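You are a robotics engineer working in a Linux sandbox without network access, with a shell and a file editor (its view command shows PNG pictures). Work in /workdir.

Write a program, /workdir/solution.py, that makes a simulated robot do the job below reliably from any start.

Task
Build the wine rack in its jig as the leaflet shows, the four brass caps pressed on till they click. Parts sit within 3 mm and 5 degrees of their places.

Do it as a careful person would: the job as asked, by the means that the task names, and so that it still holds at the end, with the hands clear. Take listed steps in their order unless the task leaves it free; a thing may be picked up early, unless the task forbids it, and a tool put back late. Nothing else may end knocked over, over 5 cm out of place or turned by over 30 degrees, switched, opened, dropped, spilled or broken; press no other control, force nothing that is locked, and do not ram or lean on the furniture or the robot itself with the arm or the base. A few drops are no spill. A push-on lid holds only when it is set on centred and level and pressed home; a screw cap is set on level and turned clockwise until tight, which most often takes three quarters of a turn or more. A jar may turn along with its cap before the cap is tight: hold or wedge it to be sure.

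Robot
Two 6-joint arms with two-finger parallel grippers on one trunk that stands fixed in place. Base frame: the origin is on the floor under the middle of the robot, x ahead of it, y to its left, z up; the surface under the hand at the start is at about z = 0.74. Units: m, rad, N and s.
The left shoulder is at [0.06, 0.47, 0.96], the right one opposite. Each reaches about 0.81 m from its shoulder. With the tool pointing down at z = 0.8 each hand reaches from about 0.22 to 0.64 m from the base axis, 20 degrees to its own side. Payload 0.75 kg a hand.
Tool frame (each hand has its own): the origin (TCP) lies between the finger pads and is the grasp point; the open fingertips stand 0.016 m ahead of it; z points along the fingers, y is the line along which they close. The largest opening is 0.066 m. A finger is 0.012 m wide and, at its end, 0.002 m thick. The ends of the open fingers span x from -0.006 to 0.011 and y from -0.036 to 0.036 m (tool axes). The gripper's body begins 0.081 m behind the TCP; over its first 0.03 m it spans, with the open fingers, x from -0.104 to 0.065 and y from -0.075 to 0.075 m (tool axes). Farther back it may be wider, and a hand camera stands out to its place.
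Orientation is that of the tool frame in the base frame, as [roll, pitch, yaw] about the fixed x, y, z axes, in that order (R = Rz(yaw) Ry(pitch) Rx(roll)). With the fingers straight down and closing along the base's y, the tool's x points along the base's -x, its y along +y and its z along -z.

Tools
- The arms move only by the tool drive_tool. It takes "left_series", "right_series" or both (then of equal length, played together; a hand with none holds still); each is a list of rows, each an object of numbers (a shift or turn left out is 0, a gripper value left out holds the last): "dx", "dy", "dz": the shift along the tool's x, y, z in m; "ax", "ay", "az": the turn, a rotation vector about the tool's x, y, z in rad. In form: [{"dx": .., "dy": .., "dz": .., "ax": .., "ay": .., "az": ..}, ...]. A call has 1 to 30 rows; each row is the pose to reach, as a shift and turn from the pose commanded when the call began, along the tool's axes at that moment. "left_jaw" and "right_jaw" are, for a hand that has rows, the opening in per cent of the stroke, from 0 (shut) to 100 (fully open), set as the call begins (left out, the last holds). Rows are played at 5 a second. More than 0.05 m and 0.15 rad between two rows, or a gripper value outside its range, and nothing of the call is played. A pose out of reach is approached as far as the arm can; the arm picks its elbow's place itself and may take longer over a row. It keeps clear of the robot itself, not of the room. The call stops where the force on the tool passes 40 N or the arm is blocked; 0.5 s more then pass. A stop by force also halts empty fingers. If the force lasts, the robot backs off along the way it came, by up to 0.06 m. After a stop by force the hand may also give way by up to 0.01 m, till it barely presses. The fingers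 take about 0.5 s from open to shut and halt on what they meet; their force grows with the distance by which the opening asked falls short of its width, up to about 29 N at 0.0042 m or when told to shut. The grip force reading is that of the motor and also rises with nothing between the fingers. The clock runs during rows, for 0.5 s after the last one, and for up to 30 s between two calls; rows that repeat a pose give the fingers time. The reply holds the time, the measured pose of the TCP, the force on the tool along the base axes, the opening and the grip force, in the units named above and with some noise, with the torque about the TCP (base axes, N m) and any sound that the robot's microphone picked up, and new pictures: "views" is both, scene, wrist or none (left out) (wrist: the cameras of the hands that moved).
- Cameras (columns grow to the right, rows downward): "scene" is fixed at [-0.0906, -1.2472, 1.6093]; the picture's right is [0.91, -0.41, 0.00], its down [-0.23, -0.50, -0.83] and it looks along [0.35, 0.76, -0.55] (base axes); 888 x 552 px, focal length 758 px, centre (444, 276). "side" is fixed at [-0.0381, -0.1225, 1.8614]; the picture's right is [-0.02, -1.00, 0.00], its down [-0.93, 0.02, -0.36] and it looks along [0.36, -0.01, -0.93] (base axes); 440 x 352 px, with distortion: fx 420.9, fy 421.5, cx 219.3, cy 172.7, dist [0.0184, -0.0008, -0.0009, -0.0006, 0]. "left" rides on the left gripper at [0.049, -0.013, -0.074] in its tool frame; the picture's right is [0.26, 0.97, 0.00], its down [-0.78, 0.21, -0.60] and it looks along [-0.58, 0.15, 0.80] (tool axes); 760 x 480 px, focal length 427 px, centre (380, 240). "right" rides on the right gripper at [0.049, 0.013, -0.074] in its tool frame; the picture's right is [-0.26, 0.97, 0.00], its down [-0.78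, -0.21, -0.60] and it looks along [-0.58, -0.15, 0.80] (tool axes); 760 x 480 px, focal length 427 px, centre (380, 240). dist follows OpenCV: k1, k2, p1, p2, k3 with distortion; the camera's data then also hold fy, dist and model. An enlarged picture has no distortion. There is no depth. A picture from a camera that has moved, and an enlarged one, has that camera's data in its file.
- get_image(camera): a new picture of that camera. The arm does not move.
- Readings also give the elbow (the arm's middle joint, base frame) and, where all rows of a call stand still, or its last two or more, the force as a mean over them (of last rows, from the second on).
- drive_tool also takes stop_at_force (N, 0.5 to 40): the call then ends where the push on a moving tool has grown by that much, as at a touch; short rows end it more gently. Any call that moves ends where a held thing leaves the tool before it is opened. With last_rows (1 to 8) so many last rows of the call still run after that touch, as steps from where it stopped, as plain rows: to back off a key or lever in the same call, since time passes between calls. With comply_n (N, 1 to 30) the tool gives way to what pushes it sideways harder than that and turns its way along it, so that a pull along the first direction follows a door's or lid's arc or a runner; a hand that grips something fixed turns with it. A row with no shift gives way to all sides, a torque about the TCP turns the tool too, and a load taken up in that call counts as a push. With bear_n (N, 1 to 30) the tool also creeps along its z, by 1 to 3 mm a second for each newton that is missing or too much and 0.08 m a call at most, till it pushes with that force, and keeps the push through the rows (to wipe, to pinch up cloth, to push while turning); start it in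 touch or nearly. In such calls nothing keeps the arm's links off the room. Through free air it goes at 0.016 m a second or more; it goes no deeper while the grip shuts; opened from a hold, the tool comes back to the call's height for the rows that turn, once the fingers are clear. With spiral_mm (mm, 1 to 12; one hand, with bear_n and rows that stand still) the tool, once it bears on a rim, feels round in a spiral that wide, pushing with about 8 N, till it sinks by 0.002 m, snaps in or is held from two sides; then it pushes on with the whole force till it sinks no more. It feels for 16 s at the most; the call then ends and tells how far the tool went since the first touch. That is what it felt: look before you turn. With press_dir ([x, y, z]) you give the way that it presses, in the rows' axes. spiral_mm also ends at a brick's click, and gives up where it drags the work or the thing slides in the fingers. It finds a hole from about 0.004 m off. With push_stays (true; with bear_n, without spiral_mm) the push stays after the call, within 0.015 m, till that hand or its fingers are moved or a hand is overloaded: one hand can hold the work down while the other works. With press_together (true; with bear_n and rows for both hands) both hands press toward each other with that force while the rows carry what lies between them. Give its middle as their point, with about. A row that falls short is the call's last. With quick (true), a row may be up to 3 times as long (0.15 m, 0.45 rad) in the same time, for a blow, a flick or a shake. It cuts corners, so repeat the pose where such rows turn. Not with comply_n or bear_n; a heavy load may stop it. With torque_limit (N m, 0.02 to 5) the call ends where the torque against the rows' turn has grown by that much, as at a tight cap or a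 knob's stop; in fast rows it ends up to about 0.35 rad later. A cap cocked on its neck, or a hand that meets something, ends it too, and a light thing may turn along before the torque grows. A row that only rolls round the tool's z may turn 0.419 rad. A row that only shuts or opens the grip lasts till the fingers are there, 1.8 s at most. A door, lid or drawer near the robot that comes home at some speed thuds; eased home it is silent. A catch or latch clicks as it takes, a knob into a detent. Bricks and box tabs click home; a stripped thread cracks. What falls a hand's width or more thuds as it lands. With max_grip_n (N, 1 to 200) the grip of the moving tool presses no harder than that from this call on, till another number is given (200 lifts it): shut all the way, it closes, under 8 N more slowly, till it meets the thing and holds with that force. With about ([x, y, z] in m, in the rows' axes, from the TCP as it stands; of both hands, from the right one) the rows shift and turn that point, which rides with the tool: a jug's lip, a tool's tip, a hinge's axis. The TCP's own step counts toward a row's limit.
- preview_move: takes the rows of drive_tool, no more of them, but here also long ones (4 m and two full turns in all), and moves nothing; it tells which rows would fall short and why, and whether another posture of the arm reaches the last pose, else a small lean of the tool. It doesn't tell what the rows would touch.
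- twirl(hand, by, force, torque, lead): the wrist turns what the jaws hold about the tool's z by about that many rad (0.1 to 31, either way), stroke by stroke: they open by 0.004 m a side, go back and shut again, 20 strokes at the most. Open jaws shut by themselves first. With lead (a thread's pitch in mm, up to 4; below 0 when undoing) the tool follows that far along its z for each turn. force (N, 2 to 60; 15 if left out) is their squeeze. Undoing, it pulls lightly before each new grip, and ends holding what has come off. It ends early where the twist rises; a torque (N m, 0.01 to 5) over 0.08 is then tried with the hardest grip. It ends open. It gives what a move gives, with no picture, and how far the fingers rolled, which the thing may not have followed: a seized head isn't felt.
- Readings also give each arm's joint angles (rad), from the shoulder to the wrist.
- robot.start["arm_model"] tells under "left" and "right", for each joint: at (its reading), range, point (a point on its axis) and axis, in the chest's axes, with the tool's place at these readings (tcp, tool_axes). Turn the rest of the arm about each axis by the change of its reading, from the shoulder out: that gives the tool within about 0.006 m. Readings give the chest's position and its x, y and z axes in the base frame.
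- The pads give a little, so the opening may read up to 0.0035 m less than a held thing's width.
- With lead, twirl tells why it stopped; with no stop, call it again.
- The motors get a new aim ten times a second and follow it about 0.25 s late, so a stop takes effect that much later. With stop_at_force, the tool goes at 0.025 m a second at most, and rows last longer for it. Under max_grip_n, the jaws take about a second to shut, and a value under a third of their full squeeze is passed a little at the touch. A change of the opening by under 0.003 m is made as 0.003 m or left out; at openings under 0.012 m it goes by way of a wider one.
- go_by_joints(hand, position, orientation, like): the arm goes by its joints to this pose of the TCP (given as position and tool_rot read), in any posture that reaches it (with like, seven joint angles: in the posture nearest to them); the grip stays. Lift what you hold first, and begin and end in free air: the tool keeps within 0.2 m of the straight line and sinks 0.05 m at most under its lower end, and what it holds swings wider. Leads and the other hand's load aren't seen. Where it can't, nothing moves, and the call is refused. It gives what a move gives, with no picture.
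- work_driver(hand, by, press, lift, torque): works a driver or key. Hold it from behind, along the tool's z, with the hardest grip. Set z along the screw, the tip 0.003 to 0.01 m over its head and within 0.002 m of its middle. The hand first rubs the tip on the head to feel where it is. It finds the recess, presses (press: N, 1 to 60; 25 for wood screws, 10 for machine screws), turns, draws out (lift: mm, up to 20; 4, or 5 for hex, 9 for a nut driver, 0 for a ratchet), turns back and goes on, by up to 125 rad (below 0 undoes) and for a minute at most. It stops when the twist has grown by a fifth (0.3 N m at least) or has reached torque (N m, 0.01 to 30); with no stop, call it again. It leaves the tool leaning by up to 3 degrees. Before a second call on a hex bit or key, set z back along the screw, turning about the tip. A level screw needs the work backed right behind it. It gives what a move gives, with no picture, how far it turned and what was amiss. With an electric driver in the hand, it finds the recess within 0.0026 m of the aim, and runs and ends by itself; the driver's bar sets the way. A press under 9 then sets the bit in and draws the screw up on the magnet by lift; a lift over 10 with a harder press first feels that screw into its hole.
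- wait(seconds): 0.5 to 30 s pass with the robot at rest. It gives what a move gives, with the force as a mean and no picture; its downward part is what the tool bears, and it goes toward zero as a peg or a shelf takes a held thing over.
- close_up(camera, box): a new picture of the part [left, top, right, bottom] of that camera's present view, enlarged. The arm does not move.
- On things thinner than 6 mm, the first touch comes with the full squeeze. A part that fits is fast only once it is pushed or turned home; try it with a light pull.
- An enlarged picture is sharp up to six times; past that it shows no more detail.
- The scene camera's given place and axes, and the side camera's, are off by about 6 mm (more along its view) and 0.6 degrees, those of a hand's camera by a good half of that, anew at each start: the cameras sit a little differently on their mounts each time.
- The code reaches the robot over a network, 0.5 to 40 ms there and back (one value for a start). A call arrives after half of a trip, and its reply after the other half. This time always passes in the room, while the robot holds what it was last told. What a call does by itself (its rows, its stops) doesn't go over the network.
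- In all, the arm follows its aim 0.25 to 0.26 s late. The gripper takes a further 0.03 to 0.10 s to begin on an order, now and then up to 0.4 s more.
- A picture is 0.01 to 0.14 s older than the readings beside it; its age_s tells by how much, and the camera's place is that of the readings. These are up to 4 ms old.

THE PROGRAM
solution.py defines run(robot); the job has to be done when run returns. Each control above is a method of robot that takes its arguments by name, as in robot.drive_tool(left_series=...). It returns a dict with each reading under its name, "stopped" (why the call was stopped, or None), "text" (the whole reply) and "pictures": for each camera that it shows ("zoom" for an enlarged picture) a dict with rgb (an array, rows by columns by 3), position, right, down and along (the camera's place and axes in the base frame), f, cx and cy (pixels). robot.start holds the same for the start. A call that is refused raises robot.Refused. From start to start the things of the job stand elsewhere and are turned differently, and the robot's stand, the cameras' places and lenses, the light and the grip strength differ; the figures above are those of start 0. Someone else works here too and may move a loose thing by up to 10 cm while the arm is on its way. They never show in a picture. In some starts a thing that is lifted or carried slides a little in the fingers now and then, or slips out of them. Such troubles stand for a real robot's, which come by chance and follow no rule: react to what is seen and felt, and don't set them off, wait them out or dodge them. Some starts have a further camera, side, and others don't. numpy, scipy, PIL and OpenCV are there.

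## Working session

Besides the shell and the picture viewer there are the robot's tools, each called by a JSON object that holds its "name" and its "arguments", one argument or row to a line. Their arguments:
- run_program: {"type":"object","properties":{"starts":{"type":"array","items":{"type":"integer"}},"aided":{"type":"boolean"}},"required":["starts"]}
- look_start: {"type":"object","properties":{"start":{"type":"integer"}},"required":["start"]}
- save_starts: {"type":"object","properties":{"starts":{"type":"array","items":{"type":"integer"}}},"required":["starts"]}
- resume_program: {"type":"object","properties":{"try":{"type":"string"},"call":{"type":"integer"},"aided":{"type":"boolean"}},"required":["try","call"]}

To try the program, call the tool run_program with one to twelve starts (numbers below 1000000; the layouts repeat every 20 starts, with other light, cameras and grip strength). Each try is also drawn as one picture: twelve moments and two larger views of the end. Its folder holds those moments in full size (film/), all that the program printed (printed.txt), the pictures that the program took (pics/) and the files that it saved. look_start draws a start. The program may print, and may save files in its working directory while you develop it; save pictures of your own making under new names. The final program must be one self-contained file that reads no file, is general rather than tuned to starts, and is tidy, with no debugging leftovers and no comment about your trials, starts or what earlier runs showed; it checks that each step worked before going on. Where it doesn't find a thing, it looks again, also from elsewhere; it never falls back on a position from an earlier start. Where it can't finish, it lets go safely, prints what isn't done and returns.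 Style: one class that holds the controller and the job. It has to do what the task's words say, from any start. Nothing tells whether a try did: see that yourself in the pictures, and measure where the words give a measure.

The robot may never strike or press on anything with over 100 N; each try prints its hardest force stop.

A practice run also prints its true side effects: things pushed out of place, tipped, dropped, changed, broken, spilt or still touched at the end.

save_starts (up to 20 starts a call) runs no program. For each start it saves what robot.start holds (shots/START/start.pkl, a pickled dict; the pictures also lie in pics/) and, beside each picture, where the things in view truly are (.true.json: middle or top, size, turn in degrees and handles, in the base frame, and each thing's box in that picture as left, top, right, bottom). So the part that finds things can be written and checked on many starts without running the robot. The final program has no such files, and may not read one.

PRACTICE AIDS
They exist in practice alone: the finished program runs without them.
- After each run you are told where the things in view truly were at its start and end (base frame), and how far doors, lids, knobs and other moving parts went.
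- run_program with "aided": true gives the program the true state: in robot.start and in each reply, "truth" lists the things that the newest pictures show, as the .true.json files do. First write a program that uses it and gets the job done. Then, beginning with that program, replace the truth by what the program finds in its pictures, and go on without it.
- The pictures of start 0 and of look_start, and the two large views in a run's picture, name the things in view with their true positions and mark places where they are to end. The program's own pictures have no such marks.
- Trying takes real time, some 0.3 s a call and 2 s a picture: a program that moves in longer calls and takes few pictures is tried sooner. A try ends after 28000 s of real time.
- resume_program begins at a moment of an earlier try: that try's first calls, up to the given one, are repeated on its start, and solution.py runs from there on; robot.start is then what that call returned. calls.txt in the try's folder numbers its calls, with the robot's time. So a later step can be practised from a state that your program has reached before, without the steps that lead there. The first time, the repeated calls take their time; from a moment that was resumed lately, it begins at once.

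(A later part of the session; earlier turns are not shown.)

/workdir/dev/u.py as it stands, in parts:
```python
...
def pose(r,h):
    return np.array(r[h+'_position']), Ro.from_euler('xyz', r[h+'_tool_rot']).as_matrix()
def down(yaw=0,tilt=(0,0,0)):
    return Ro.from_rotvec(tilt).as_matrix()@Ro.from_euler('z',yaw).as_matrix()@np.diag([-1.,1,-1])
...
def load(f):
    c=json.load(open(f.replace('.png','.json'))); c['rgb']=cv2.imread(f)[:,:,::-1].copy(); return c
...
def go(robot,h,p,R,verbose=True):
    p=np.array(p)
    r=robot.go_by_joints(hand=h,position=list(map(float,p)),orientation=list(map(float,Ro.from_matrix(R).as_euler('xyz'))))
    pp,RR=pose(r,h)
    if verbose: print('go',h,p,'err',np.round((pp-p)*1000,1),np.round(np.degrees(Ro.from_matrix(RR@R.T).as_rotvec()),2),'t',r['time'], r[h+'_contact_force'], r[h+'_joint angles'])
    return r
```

```bash
cd /workdir; cat > dev/kin.py <<'E'
import numpy as np
from scipy.spatial.transform import Rotation as Ro
def rx(a): c,s=np.cos(a),np.sin(a); return np.array([[1,0,0],[0,c,-s],[0,s,c]])
def ry(a): c,s=np.cos(a),np.sin(a); return np.array([[c,0,s],[0,1,0],[-s,0,c]])
def rz(a): c,s=np.cos(a),np.sin(a); return np.array([[c,-s,0],[s,c,0],[0,0,1]])
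UP=np.array([0.05955,0,0.3]); FORE=0.3; HAND=0.2
TOOL=np.array([[0,0,1.],[0,1,0],[-1,0,0]])
SH={'left':np.array([0.06,0.47,0.96]),'right':np.array([0.06,-0.47,0.96])}
def qread(r,h):
    q=np.array(r[h+'_joint angles'])[[0,1,3,4,5,6]]
    return q*([-1,1,1,-1,1,-1] if h=='left' else 1)
def fk(h,q):
    R=rz(q[0])@ry(q[1]); e=SH[h]+R@UP; R=R@ry(q[2]-np.pi/2); w=e+R[:,0]*FORE
    R=R@rx(q[3])@ry(q[4])@rx(q[5]); return w+R[:,0]*HAND, R@TOOL
def ik(h,p,R,like=None):
    w=p-R[:,2]*HAND-SH[h]; a=np.linalg.norm(UP); d=np.linalg.norm(w); off=np.arctan2(UP[0],UP[2])
    if d>=a+FORE: return None
    q0=np.arctan2(w[1],w[0]); th=np.arctan2(np.hypot(w[0],w[1]),w[2])
    A=np.arccos((a*a+d*d-FORE**2)/(2*a*d)); B=np.arccos((FORE**2+d*d-a*a)/(2*FORE*d))
    q1=th-A-off; q2=th+B-q1
    M=(rz(q0)@ry(q1+q2-np.pi/2)).T@R@TOOL.T
    q4=np.arccos(np.clip(M[0,0],-1,1)); q3=np.arctan2(M[1,0],-M[2,0]); q5=np.arctan2(M[0,1],M[0,2])
    w=lambda x:(x+np.pi)%(2*np.pi)-np.pi
    s=[np.array([q0,q1,q2,q3,q4,q5]),np.array([q0,q1,q2,w(q3+np.pi),-q4,w(q5+np.pi)])]
    if like is None: return s[0]
    return min(s,key=lambda q:np.abs(q-like).sum())
if __name__=='__main__':
    import pickle
    from u import pose
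    np.set_printoptions(precision=4,suppress=True)
    for s in range(3):
        st=pickle.load(open(f'/workdir/shots/{s}/start.pkl','rb'))
        for h in SH:
            q=qread(st,h); p,R=fk(h,q); P,Q=pose(st,h); print(h,(p-P)*1000,Ro.from_matrix(R@Q.T).as_rotvec(), ik(h,P,Q,q)-q)
E
cd dev; python3 kin.py; cd ..; cat > solution.py <<'E'
import sys; sys.path.insert(0,'/workdir/dev')
from u import *
from kin import *
np.set_printoptions(precision=1,suppress=True,linewidth=200)
def run(robot):
    log=[]
    for h,p0,R0 in [('right',[0.45,-0.2,0.87],down(np.pi/2,(0.3,0,0))),('left',[0.40,0.2,0.87],down(0))]:
        p0=np.array(p0)
        r=go(robot,h,p0,R0); cur=p0.copy()
        def rep(r,tag):
            P,Q=pose(r,h); q=ik(h,P,Q,qread(r,h)); qc=ik(h,cur,R0,q)
            print(tag,'cmd',(cur-p0)*1000,'got',(P-p0)*1000,'qc-q',(qc-q)*1000,'q',(q-q00)*1000,'F',r[h+'_contact_force'],r['time']); log.append((h,cur.copy(),R0,r))
        q00=ik(h,p0,R0,qread(r,h))
        rep(r,'go')
        for k in range(3): rep(robot.wait(seconds=1),'wait')
        for ax in (2,0,1):
            for st in [5]*4+[-5]*8+[5]*4:
                d=np.zeros(3); d[ax]=st/1000; cur=cur+d; t=R0.T@d
                r=robot.drive_tool(**{h+'_series':[dict(dx=t[0],dy=t[1],dz=t[2])]}); rep(r,'s')
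            rep(robot.wait(seconds=2),'wait')
            r=robot.drive_tool(**{h+'_series':[dict(dx=0)]}); rep(r,'zero')
        go(robot,h,[0.3,np.sign(p0[1])*0.4,0.95],down())
    pickle.dump(log,open('log.pkl','wb'))
E
```

```text
left [-0.0775 -0.2885 -0.3618] [-0.0008 -0.0014 -0.0015] [ 0.0008  0.0002 -0.0015 -0.0007  0.0028 -0.0006]
right [ 0.2848 -0.1606 -0.3907] [-0.0002 -0.0009  0.0004] [ 0.0004 -0.     -0.0013  0.0007  0.0018  0.0008]
left [-0.0447  0.2021 -0.1287] [ 0.0011  0.0008 -0.0014] [-0.0002 -0.0003 -0.     -0.0001 -0.001  -0.0015]
right [ 0.1663 -0.3576 -0.4407] [-0.0021  0.0012 -0.0006] [ 0.0008 -0.0008 -0.0004  0.     -0.0013  0.0002]
left [ 0.0594  0.2309 -0.2414] [ 0.0001 -0.0013 -0.0004] [-0.0004  0.0007 -0.0015 -0.0005  0.002  -0.0007]
right [ 0.2626 -0.2978 -0.5469] [-0.0001  0.0005  0.0006] [ 0.0009  0.0003 -0.0023 -0.0003  0.0016  0.0015]
```

{"name": "run_program", "arguments": {
  "starts": [0]
}}

```text
start 0: the program ran to its end; ended at 105 s after 118 calls; force stops 0; side effects: none; picture: runs/005_start0/film.png
truly, at the start (base frame, m): oak rail middle [0.27, 0.169, 0.749], turned -92.0 degrees; oak rail middle [0.338, -0.46, 0.749], turned -91.0 degrees; oak cross bar middle [0.435, -0.45, 0.749], turned -92.0 degrees; oak cross bar middle [0.394, 0.183, 0.749], turned -93.0 degrees; dark cross bar middle [0.487, 0.136, 0.749], turned -91.0 degrees; dark key bar middle [0.6, -0.488, 0.749], turned 95.0 degrees; oak rail middle [0.33, 0.168, 0.749], turned -98.0 degrees; oak rail middle [0.273, -0.402, 0.749], turned -86.0 degrees; oak cross bar middle [0.388, -0.428, 0.749], turned -90.0 degrees; oak cross bar middle [0.442, 0.164, 0.749], turned -91.0 degrees; dark cross bar middle [0.494, -0.43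, 0.749], turned -84.0 degrees; dark key bar middle [0.536, 0.136, 0.749], turned -92.0 degrees; oak post middle [0.598, 0.04, 0.819], turned 90.0 degrees; oak post middle [0.598, -0.01, 0.819], turned 90.0 degrees; oak post middle [0.598, -0.06, 0.819], turned 90.0 degrees; oak post middle [0.598, -0.11, 0.819], turned 90.0 degrees
truly, at the end (base frame, m): oak rail middle [0.27, 0.169, 0.749], turned -92.0 degrees; oak rail middle [0.338, -0.46, 0.749], turned -91.0 degrees; oak cross bar middle [0.435, -0.45, 0.749], turned -92.0 degrees; oak cross bar middle [0.394, 0.183, 0.749], turned -93.0 degrees; dark cross bar middle [0.487, 0.136, 0.749], turned -91.0 degrees; dark key bar middle [0.6, -0.488, 0.749], turned 95.0 degrees; oak rail middle [0.33, 0.168, 0.749], turned -98.0 degrees; oak rail middle [0.273, -0.402, 0.749], turned -86.0 degrees; oak cross bar middle [0.388, -0.428, 0.749], turned -90.0 degrees; oak cross bar middle [0.442, 0.164, 0.749], turned -91.0 degrees; dark cross bar middle [0.494, -0.43, 0.749], turned -84.0 degrees; dark key bar middle [0.536, 0.136, 0.749], turned -92.0 degrees; oak post middle [0.598, 0.04, 0.819], turned 90.0 degrees; oak post middle [0.598, -0.01, 0.819], turned 90.0 degrees; oak post middle [0.598, -0.06, 0.819], turned 90.0 degrees; oak post middle [0.598, -0.11, 0.819], turned 90.0 degrees
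 15.6 -12.3] qc-q [  3.2 -31.1   3.4  -0.8  -4.1  -0.3] q [ 24.5   4.9  39.6   0.8 -12.7  27.9] F [8.5, -7.7, -0.8] 90.7
s cmd [ 0. 20.  0.] got [ -2.1  20.4 -14. ] qc-q [  2.4 -39.3  10.   -0.5  -8.2   0.7] q [ 34.7   4.6  46.8   0.5 -13.9  36.4] F [11.5, -8.3, -1.6] 91.4
s cmd [ 0. 15.  0.] got [ -3.2  19.4 -14.2] qc-q [ -3.7 -30.4  -5.3  -0.3  -1.8  -5.4] q [ 31.3   4.2  48.4   0.3 -15.   33.1] F [3.2, -1.6, -3.0] 92.1
s cmd [ 0. 10.  0.] got [ -4.   14.4 -12.1] qc-q [ -1.6 -21.4 -11.7  -2.2   1.5  -4.3] q [ 19.9   3.8  40.6   2.2 -12.9  22.6] F [-3.5, 4.0, -4.1] 92.8
s cmd [0. 5. 0.] got [-3.1  9.3 -9.4] qc-q [ -3.6 -13.7 -13.6   0.2   4.8  -7.4] q [ 12.7   4.8  28.2  -0.2 -10.5  16.5] F [-8.9, 6.7, -2.6] 93.6
s cmd [0. 0. 0.] got [-3.4  4.  -6. ] qc-q [ -2.   -4.1 -16.3  -1.    4.4  -3.1] q [ 2.   4.1 16.3  1.  -4.4  3.1] F [-9.8, 8.8, -0.7] 94.3
s cmd [ 0. -5.  0.] got [-2.8 -0.8 -4.6] qc-q [ -3.5  -1.5 -15.1   0.2   2.6  -7.3] q [-5.4 10.5  0.2 -0.2  3.3 -1.7] F [-10.2, 9.9, 0.0] 95.0
s cmd [  0. -10.   0.] got [-2.9 -6.2 -5.6] qc-q [ -1.9  -4.2 -14.4  -1.4   3.3  -4.9] q [-15.9  22.4 -15.8   1.4   8.6 -12.9] F [-9.5, 9.9, 0.2] 95.7
s cmd [  0. -15.   0.] got [ -3.2 -11.4  -5.2] qc-q [ -1.8  -2.4 -15.8   0.5   4.2  -5.6] q [-24.7  29.9 -29.9  -0.5  14.  -20.8] F [-10.7, 9.7, 0.9] 96.4
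s cmd [  0. -20.   0.] got [ -3.1 -16.   -5. ] qc-q [ -2.6  -1.4 -16.6   0.6   4.   -6.5] q [-32.5  38.4 -44.9  -0.6  20.5 -28.6] F [-10.4, 9.7, 0.7] 97.2
s cmd [  0. -15.   0.] got [ -2.3 -15.1  -5.1] qc-q [  3.3 -11.1  -0.7   0.6  -2.1   1.4] q [-29.8  38.6 -45.   -0.6  20.3 -27.9] F [1.9, -2.3, 2.2] 97.9
s cmd [  0. -10.   0.] got [-2.9 -9.5 -8.7] qc-q [  3.9 -19.7  -0.2  -1.3  -3.1   2.8] q [-21.6  37.9 -29.9   1.3  15.1 -20.6] F [7.1, -6.7, 1.1] 98.6
s cmd [ 0. -5.  0.] got [ -3.3  -4.1 -12.3] qc-q [  3.3 -29.4   2.   -0.3  -4.9  -0.4] q [-12.3  38.5 -16.9   0.3  10.8  -8.6] F [9.1, -7.9, 0.3] 99.3
s cmd [0. 0. 0.] got [ -3.6   1.4 -16. ] qc-q [  3.  -38.7   2.7  -0.8  -4.3   1.4] q [-3.  38.7 -2.7  0.8  4.3 -1.4] F [11.2, -9.6, -2.4] 100.0
wait cmd [0. 0. 0.] got [ -3.7   1.9 -16. ] qc-q [  2.2 -37.6   0.9  -0.8  -3.5   0.7] q [-2.2 37.6 -0.9  0.8  3.5 -0.7] F [9.7, -8.2, -3.2] 102.6
zero cmd [0. 0. 0.] got [ -3.7   1.9 -15.9] qc-q [  2.2 -37.4   1.   -0.8  -3.8   0.7] q [-2.2 37.4 -1.   0.8  3.8 -0.7] F [8.7, -7.7, -2.8] 103.3
go left [0.3 0.4 0.9] err [ 1.4 -1.2 -6. ] [ 0.4  1.1 -0.1] t 104.8 [10.6, -4.2, -1.9] [0.288, -0.255, 0.0, 2.243, -0.002, 1.175, 0.286]
```

```bash
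cd /workdir; head -68 runs/005*/printed.txt | cut -c1-200 | sed 's/  */ /g'
```

```text
go right [ 0.5 -0.2 0.9] err [-0.8 0.2 -1.1] [-0.2 0.4 -0. ] t 2.3 [3.3, 1.9, 6.3] [0.497, 0.442, 0.0, 1.635, 0.325, 0.951, -1.248]
go cmd [0. 0. 0.] got [-0.8 0.2 -1.1] qc-q [-1.1 -3.5 2.4 1.1 -5.2 -3.5] q [ 1.1 3.5 -2.4 -1.1 5.2 3.5] F [3.3, 1.9, 6.3] 2.3
wait cmd [0. 0. 0.] got [-0.1 0.3 -2. ] qc-q [-0.9 -6.1 3.3 1.3 -2.2 -4.9] q [ 0.9 6.1 -3.3 -1.3 2.2 4.9] F [5.9, 3.0, 5.1] 3.9
wait cmd [0. 0. 0.] got [-1.1 -0.3 -3.4] qc-q [-1.3 -6. -1.7 2. 0.7 -3.5] q [ 1.3 6. 1.7 -2. -0.7 3.5] F [4.3, 2.3, 4.8] 5.4
wait cmd [0. 0. 0.] got [-1.4 -0.4 -3.8] qc-q [-1.1 -6.5 -2.5 1.1 0.5 -4.4] q [ 1.1 6.5 2.5 -1.1 -0.5 4.4] F [3.3, 0.7, 4.2] 6.9
s cmd [0. 0. 5.] got [-2. -1.3 -4.1] qc-q [ -0.7 -14.6 -8.1 1.3 8.7 1.4] q [ 0.7 6.7 2.4 -4.4 4.2 4. ] F [3.2, 1.3, -0.7] 7.6
s cmd [ 0. 0. 10.] got [-4.8 -2.7 -4.3] qc-q [ -0.7 -22.6 -12.8 1.8 4.2 0.3] q [ 0.7 7. 1.1 -7.9 21.7 10.3] F [-5.6, -3.1, -4.5] 8.3
s cmd [ 0. 0. 15.] got [-6.6 -3.4 -4.4] qc-q [ -1.4 -28.8 -21. 0.8 10.6 1.9] q [ 1.4 5.7 3. -9.8 28.3 13.9] F [-3.5, -1.9, -5.9] 9.1
s cmd [ 0. 0. 20.] got [-7.2 -3.7 -3.2] qc-q [ -0.7 -37.3 -20.5 -1. 8.9 4.6] q [ 0.7 6.9 -3.9 -10.9 43.2 16.4] F [-3.3, -1.9, -9.0] 9.8
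s cmd [ 0. 0. 15.] got [-5.5 -3.3 -2.1] qc-q [ -0.8 -29.3 -11. 4.3 -0.8 -2.9] q [ 0.8 6.1 -6.9 -13.3 39.7 18.7] F [4.7, 2.1, -3.1] 10.5
s cmd [ 0. 0. 10.] got [-3.3 -2.2 -1.8] qc-q [ -0.8 -21.5 -5. 4.9 -1.4 -3.8] q [ 0.8 5.9 -6.7 -11. 27.2 14.4] F [6.1, 3.4, -0.3] 11.2
s cmd [0. 0. 5.] got [-1.5 -1.3 -1.7] qc-q [ -0.6 -14. 0.8 5.7 -4. -3.6] q [ 0.6 6.1 -6.5 -8.7 16.9 8.9] F [8.5, 4.9, 2.7] 11.9
s cmd [0. 0. 0.] got [-0.5 -0.5 -2.5] qc-q [-1.1 -5.9 2. 5.4 -3.2 -4.3] q [ 1.1 5.9 -2. -5.4 3.2 4.3] F [5.5, 3.6, 5.5] 12.7
s cmd [ 0. 0. -5.] got [-0.6 -0.6 -6.2] qc-q [-1. -1.2 -1.4 4.8 -0.2 -3.4] q [ 1. 9.3 6.8 -1.6 -12.5 -2. ] F [4.4, 1.8, 5.9] 13.4
s cmd [ 0. 0. -10.] got [ -0.2 -0.3 -10.6] qc-q [-1.6 -0.7 -0. 6.2 0. -5.3] q [ 1.6 17. 10.6 0.3 -25.5 -5.6] F [3.6, 1.7, 5.2] 14.1
s cmd [ 0. 0. -15.] got [ 0.4 -0.2 -16.1] qc-q [-0.7 -4.1 4. 5.5 -2.6 -4.3] q [ 0.7 29. 11.4 4.3 -35.4 -12.1] F [3.8, 1.3, 6.4] 14.8
s cmd [ 0. 0. -20.] got [ 0.5 -0.3 -20.6] qc-q [-1. -2.1 2.5 6.7 -0.5 -7.4] q [ 1. 35.6 17.5 6.6 -50. -14.6] F [3.3, 0.4, 6.1] 15.6
s cmd [ 0. 0. -15.] got [ -0.2 -0.5 -21.3] qc-q [ -1.2 -12.3 -1.8 3.9 8.7 -2.1] q [ 1.2 37.1 17.2 6. -46.7 -14.3] F [0.9, 0.4, 1.5] 16.3
s cmd [ 0. 0. -10.] got [ -3.2 -1.5 -22. ] qc-q [ -1.5 -20.5 -8.7 1. 9.1 0.4] q [ 1.5 36.9 19.2 5.4 -34.6 -11.2] F [2.0, 1.0, -2.2] 17.0
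s cmd [ 0. 0. -5.] got [ -5.1 -2.7 -22. ] qc-q [ -1.4 -29.2 -11.8 2.2 7.5 -0.2] q [ 1.4 37.3 17.2 1. -20.2 -5.2] F [-3.3, -1.5, -4.7] 17.7
s cmd [0. 0. 0.] got [ -7.3 -3.6 -22.3] qc-q [ -1.9 -36.8 -18.4 1. 10.5 1.7] q [ 1.9 36.8 18.4 -1. -10.5 -1.7] F [-0.6, -0.3, -7.4] 18.4
wait cmd [0. 0. 0.] got [ -6.7 -3.2 -21.1] qc-q [ -1.5 -35.9 -15.7 -0.1 8.6 1.9] q [ 1.5 35.9 15.7 0.1 -8.6 -1.9] F [2.8, 0.2, -7.1] 20.9
zero cmd [0. 0. 0.] got [ -6.6 -3.1 -20.8] qc-q [ -1.5 -35.7 -14.8 0.1 7.6 1.3] q [ 1.5 35.7 14.8 -0.1 -7.6 -1.3] F [2.0, 0.4, -7.0] 21.7
s cmd [5. 0. 0.] got [ -3.7 -2.4 -17. ] qc-q [ -5.5 -22.8 -22. 2.2 6.5 -2.2] q [ 0.2 35.5 0.4 -3.6 3.3 0.2] F [-7.9, -3.2, -6.9] 22.4
s cmd [10. 0. 0.] got [ 4.1 -1.7 -9.8] qc-q [ -3.4 -9.8 -18. 1. 6. -3.6] q [ -7.1 35.4 -25.5 -3.8 13.9 -0.1] F [-12.8, -6.3, -1.4] 23.1
s cmd [15. 0. 0.] got [ 9.3 -1.8 -4.9] qc-q [ -2.3 1.9 -20.3 -0.4 4.1 -4.1] q [-13.3 36.7 -45.5 -3.9 26.1 -1.3] F [-16.1, -8.0, -0.7] 23.8
s cmd [20. 0. 0.] got [15.4 -0.9 -5.1] qc-q [ -3.4 -1. -15.9 1. 5.3 -4.4] q [-17.2 52.9 -72.6 -6.8 35.3 -2.4] F [-16.1, -7.5, 0.7] 24.6
s cmd [15. 0. 0.] got [15.1 -1.2 -6.1] qc-q [ 1.2 -15.1 5. 4.1 -3.5 -5.4] q [-16.9 53.8 -70.9 -8.4 33.7 0. ] F [8.8, 3.1, 3.0] 25.3
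s cmd [10. 0. 0.] got [ 8.8 -2.2 -12.9] qc-q [ 1.7 -28.9 4.1 4.3 -3.3 -1.4] q [-12.3 54.5 -47.6 -7.2 23.2 -2.3] F [13.0, 5.7, -0.1] 26.0
s cmd [5. 0. 0.] got [ 2.4 -2.4 -18.5] qc-q [ -0. -40.4 3.3 6.3 -2. -1.3] q [ -5.3 53.1 -24.9 -7.7 11.8 -0.6] F [16.1, 7.7, -3.8] 26.7
s cmd [0. 0. 0.] got [ -2.5 -2. -19.6] qc-q [ -0.8 -44.1 5.1 6.4 -1.5 -0.8] q [ 0.8 44.1 -5.1 -6.4 1.5 0.8] F [18.5, 8.0, -3.8] 27.4
s cmd [-5. 0. 0.] got [ -7.9 -2.6 -19.5] qc-q [ 0.1 -42.6 2.1 5.7 -0.6 1.7] q [ 5.3 30. 19.2 -4.3 -9.1 0.4] F [16.4, 7.2, -3.5] 28.2
s cmd [-10. 0. 0.] got [-12.9 -2.9 -18.5] qc-q [ 0.5 -40.2 1.3 6.2 -1.3 1.4] q [ 10.4 15.1 40.9 -3.4 -18. 3. ] F [17.8, 8.5, -4.2] 28.9
s cmd [-15. 0. 0.] got [-18.5 -2.9 -18.3] qc-q [ 0.4 -39.7 0.4 5.1 -2.8 1.9] q [ 16.2 2.2 62.4 -0.9 -25.8 4.9] F [16.5, 7.6, -4.5] 29.6
s cmd [-20. 0. 0.] got [-23.4 -2.6 -17.8] qc-q [ -0.5 -38.8 0.2 5.9 -1.4 0.3] q [ 22.9 -10.9 83. -0.4 -36.5 9.1] F [16.3, 8.3, -3.1] 30.3
s cmd [-15. 0. 0.] got [-23.1 -3.7 -18. ] qc-q [ -4.3 -25.7 -22.1 5.6 9.1 -4.6] q [ 20.9 -11.7 84.9 -1.4 -37.8 11.4] F [-5.9, -2.4, -5.4] 31.1
s cmd [-10. 0. 0.] got [-17.1 -2.6 -12.2] qc-q [ -3.4 -13.2 -22. 0.4 8.2 -1.6] q [ 14.4 -11.9 64.2 2.4 -27.4 5.9] F [-9.8, -5.8, -3.3] 31.8
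s cmd [-5. 0. 0.] got [-10.2 -0.4 -4.9] qc-q [ -5.6 -1.2 -15.1 1.9 4.3 -5.5] q [ 11.1 -11.4 36.3 -0.5 -14.1 7.6] F [-15.4, -7.3, 0.1] 32.5
s cmd [0. 0. 0.] got [-5.7 -0.8 -6. ] qc-q [ -5.4 -0.8 -20. 1.1 9.1 -5.5] q [ 5.4 0.8 20. -1.1 -9.1 5.5] F [-15.3, -7.3, 0.1] 33.2
wait cmd [0. 0. 0.] got [-4.5 -0.9 -5.6] qc-q [ -3.5 -2.8 -15.2 0.4 6.3 -4. ] q [ 3.5 2.8 15.2 -0.4 -6.3 4. ] F [-13.0, -5.7, -0.1] 35.8
zero cmd [0. 0. 0.] got [-4.3 -0.8 -5.5] qc-q [ -3.7 -2.8 -14.9 0.9 6.9 -4.6] q [ 3.7 2.8 14.9 -0.9 -6.9 4.6] F [-12.3, -6.5, 0.9] 36.5
s cmd [0. 5. 0.] got [-3.9 2. -6.4] qc-q [ 0.4 -2.8 -17.8 1.8 7.3 1.5] q [ 9.5 9.7 6.1 -4.1 -5.6 10.5] F [-15.3, -9.1, 0.1] 37.2
s cmd [ 0. 10. 0.] got [-3. 6.9 -5.3] qc-q [ 2.3 -2.6 -14.2 0. 3.9 3.4] q [17.4 16.7 -9.6 -4.6 -0.1 20.6] F [-16.0, -8.8, 0.6] 37.9
s cmd [ 0. 15. 0.] got [-3.1 11.7 -6.2] qc-q [ 2.6 -4.6 -13.9 -0.2 3.2 4.2] q [ 26.7 25.9 -22.2 -6.7 2.7 31.6] F [-15.1, -9.1, 0.3] 38.6
s cmd [ 0. 20. 0.] got [-2.4 17.2 -5.1] qc-q [ 1.9 -4.2 -10.3 1.5 1.4 1.6] q [ 36.9 32.9 -38.4 -10.7 6.8 46.1] F [-15.3, -9.9, 1.0] 39.4
s cmd [ 0. 15. 0.] got [-1.2 15.1 -5.2] qc-q [ -2.6 -11. 0.9 3.7 -0.2 -3.3] q [ 31.9 32.3 -36.9 -10.6 6. 39.1] F [0.1, 0.8, 2.3] 40.1
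s cmd [ 0. 10. 0.] got [-0.9 10.2 -7.5] qc-q [ -2.8 -19.1 6.7 5.7 -4.4 -6. ] q [ 22.4 33.1 -30.4 -10.2 8.1 29.9] F [8.6, 5.3, 2.9] 40.8
s cmd [0. 5. 0.] got [ -1.1 4.9 -10.6] qc-q [ -2.2 -26.1 7.1 4.7 -3.6 -3.1] q [ 12. 33.1 -18.9 -6.9 5.4 15.1] F [10.8, 4.8, 1.3] 41.5
s cmd [0. 0. 0.] got [ -2.3 -0.6 -13.8] qc-q [ -3.1 -31.9 5.5 6.6 -3.9 -5.2] q [ 3.1 31.9 -5.5 -6.6 3.9 5.2] F [13.3, 7.8, -0.6] 42.3
s cmd [ 0. -5. 0.] got [ -3.6 -5.7 -17.7] qc-q [ -3.8 -38.6 1.8 4.6 0. -6. ] q [-6.2 31.8 9.6 -2.4 -1.6 -6. ] F [16.4, 8.7, -2.1] 43.0
s cmd [ 0. -10. 0.] got [ -3.8 -10.6 -19.2] qc-q [ -4.5 -42.7 3.2 5.7 -0.5 -6.6] q [-15.6 29.3 19.4 -1.4 -2.5 -17.5] F [17.0, 10.0, -4.2] 43.7
s cmd [ 0. -15. 0.] got [ -4.5 -15.7 -19.5] qc-q [ -5.1 -41.5 -0.6 5.7 2.1 -6.5] q [-25.1 21.6 34. 0.8 -6.5 -29.7] F [16.1, 9.3, -4.1] 44.4
s cmd [ 0. -20. 0.] got [ -4.1 -21.5 -19.4] qc-q [ -3.2 -41.4 -0.6 6.1 1.8 -4.8] q [-37.3 15.2 44.7 2.4 -7.2 -43.6] F [15.8, 8.7, -3.9] 45.1
s cmd [ 0. -15. 0.] got [ -5. -20.3 -19.2] qc-q [ 4.5 -34.8 -11.1 2.4 1.6 5.8] q [-34.8 15. 44.6 4.1 -5.9 -42. ] F [2.0, 0.2, -5.7] 45.9
s cmd [ 0. -10. 0.] got [ -6.6 -15.2 -18.1] qc-q [ 3. -28.5 -17.6 0.8 2.6 4.4] q [-23.1 15.1 40.1 3.6 -5.6 -28.5] F [-5.7, -3.2, -6.3] 46.6
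s cmd [ 0. -5. 0.] got [ -5.5 -10.3 -15.1] qc-q [ 4.1 -20.7 -19.7 0. 6.3 5.3] q [-14. 13.9 31.1 2.2 -7.9 -17.4] F [-7.7, -4.4, -4.5] 47.3
s cmd [0. 0. 0.] got [ -4.1 -5. -11.5] qc-q [ 4.7 -14.5 -16.6 0.8 4.3 5. ] q [-4.7 14.5 16.6 -0.8 -4.3 -5. ] F [-10.6, -7.5, -2.5] 48.0
wait cmd [0. 0. 0.] got [ -3.5 -4.8 -10.8] qc-q [ 5.6 -14.5 -14.2 -0.9 2.9 8.2] q [-5.6 14.5 14.2 0.9 -2.9 -8.2] F [-8.1, -5.0, -2.5] 50.6
zero cmd [0. 0. 0.] got [ -3.4 -4.7 -10.7] qc-q [ 5. -13.7 -15.2 -0.1 5.1 7.3] q [-5. 13.7 15.2 0.1 -5.1 -7.3] F [-8.5, -4.0, -1.9] 51.3
go right [ 0.3 -0.4 0.9] err [ 1.1 1.6 -5.8] [-0.1 1.1 0.5] t 53.1 [14.0, 4.1, -0.1] [0.286, -0.258, 0.0, 2.246, 0.005, 1.173, 0.276]
go left [0.4 0.2 0.9] err [-1.6 -1. -0.5] [ 0.3 0.3 -0.1] t 54.3 [1.5, -1.4, 4.8] [0.675, 0.401, 0.0, 1.67, 0.0, 1.079, 0.674]
go cmd [0. 0. 0.] got [-1.6 -1. -0.5] qc-q [ 4.4 -3.7 4.2 -0.7 -8.7 3.1] q [-4.4 3.7 -4.2 0.7 8.7 -3.1] F [1.5, -1.4, 4.8] 54.3
wait cmd [0. 0. 0.] got [-1.9 -0.4 -1.6] qc-q [ 3.5 -4.1 0.7 -0. -5.5 1.9] q [-3.5 4.1 -0.7 0. 5.5 -1.9] F [0.6, -1.9, 4.6] 55.8
wait cmd [0. 0. 0.] got [-1.7 0. -2.2] qc-q [ 3.2 -5.5 0.7 -1.8 -5.4 2.4] q [-3.2 5.5 -0.7 1.8 5.4 -2.4] F [-3.5, 1.1, 4.3] 57.3
wait cmd [0. 0. 0.] got [-1.7 0.2 -2.4] qc-q [ 2.8 -5.5 -0.1 -1.8 -4.6 2.1] q [-2.8 5.5 0.1 1.8 4.6 -2.1] F [-2.8, 2.0, 2.7] 58.8
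s cmd [0. 0. 5.] got [-3.3 1.6 -2.6] qc-q [ 1.8 -13.4 -7. 0.1 -0. 0.1] q [-1.8 5.6 0.8 -0.1 14. -0.1] F [-6.4, 4.9, -0.5] 59.5
s cmd [ 0. 0. 10.] got [-4.4 2.6 -1.5] qc-q [ 1.8 -20.3 -10.4 -0.3 1.2 0.1] q [-1.8 5. -2.2 0.3 26.8 -0.1] F [-6.0, 4.3, -3.6] 60.2
s cmd [ 0. 0. 15.] got [-4.6 2.5 1. ] qc-q [ 2.2 -27.2 -8.5 -0.3 -0.2 0.5] q [ -2.2 4.5 -10.8 0.3 42.2 -0.5] F [-4.2, 4.5, -5.3] 61.0
```

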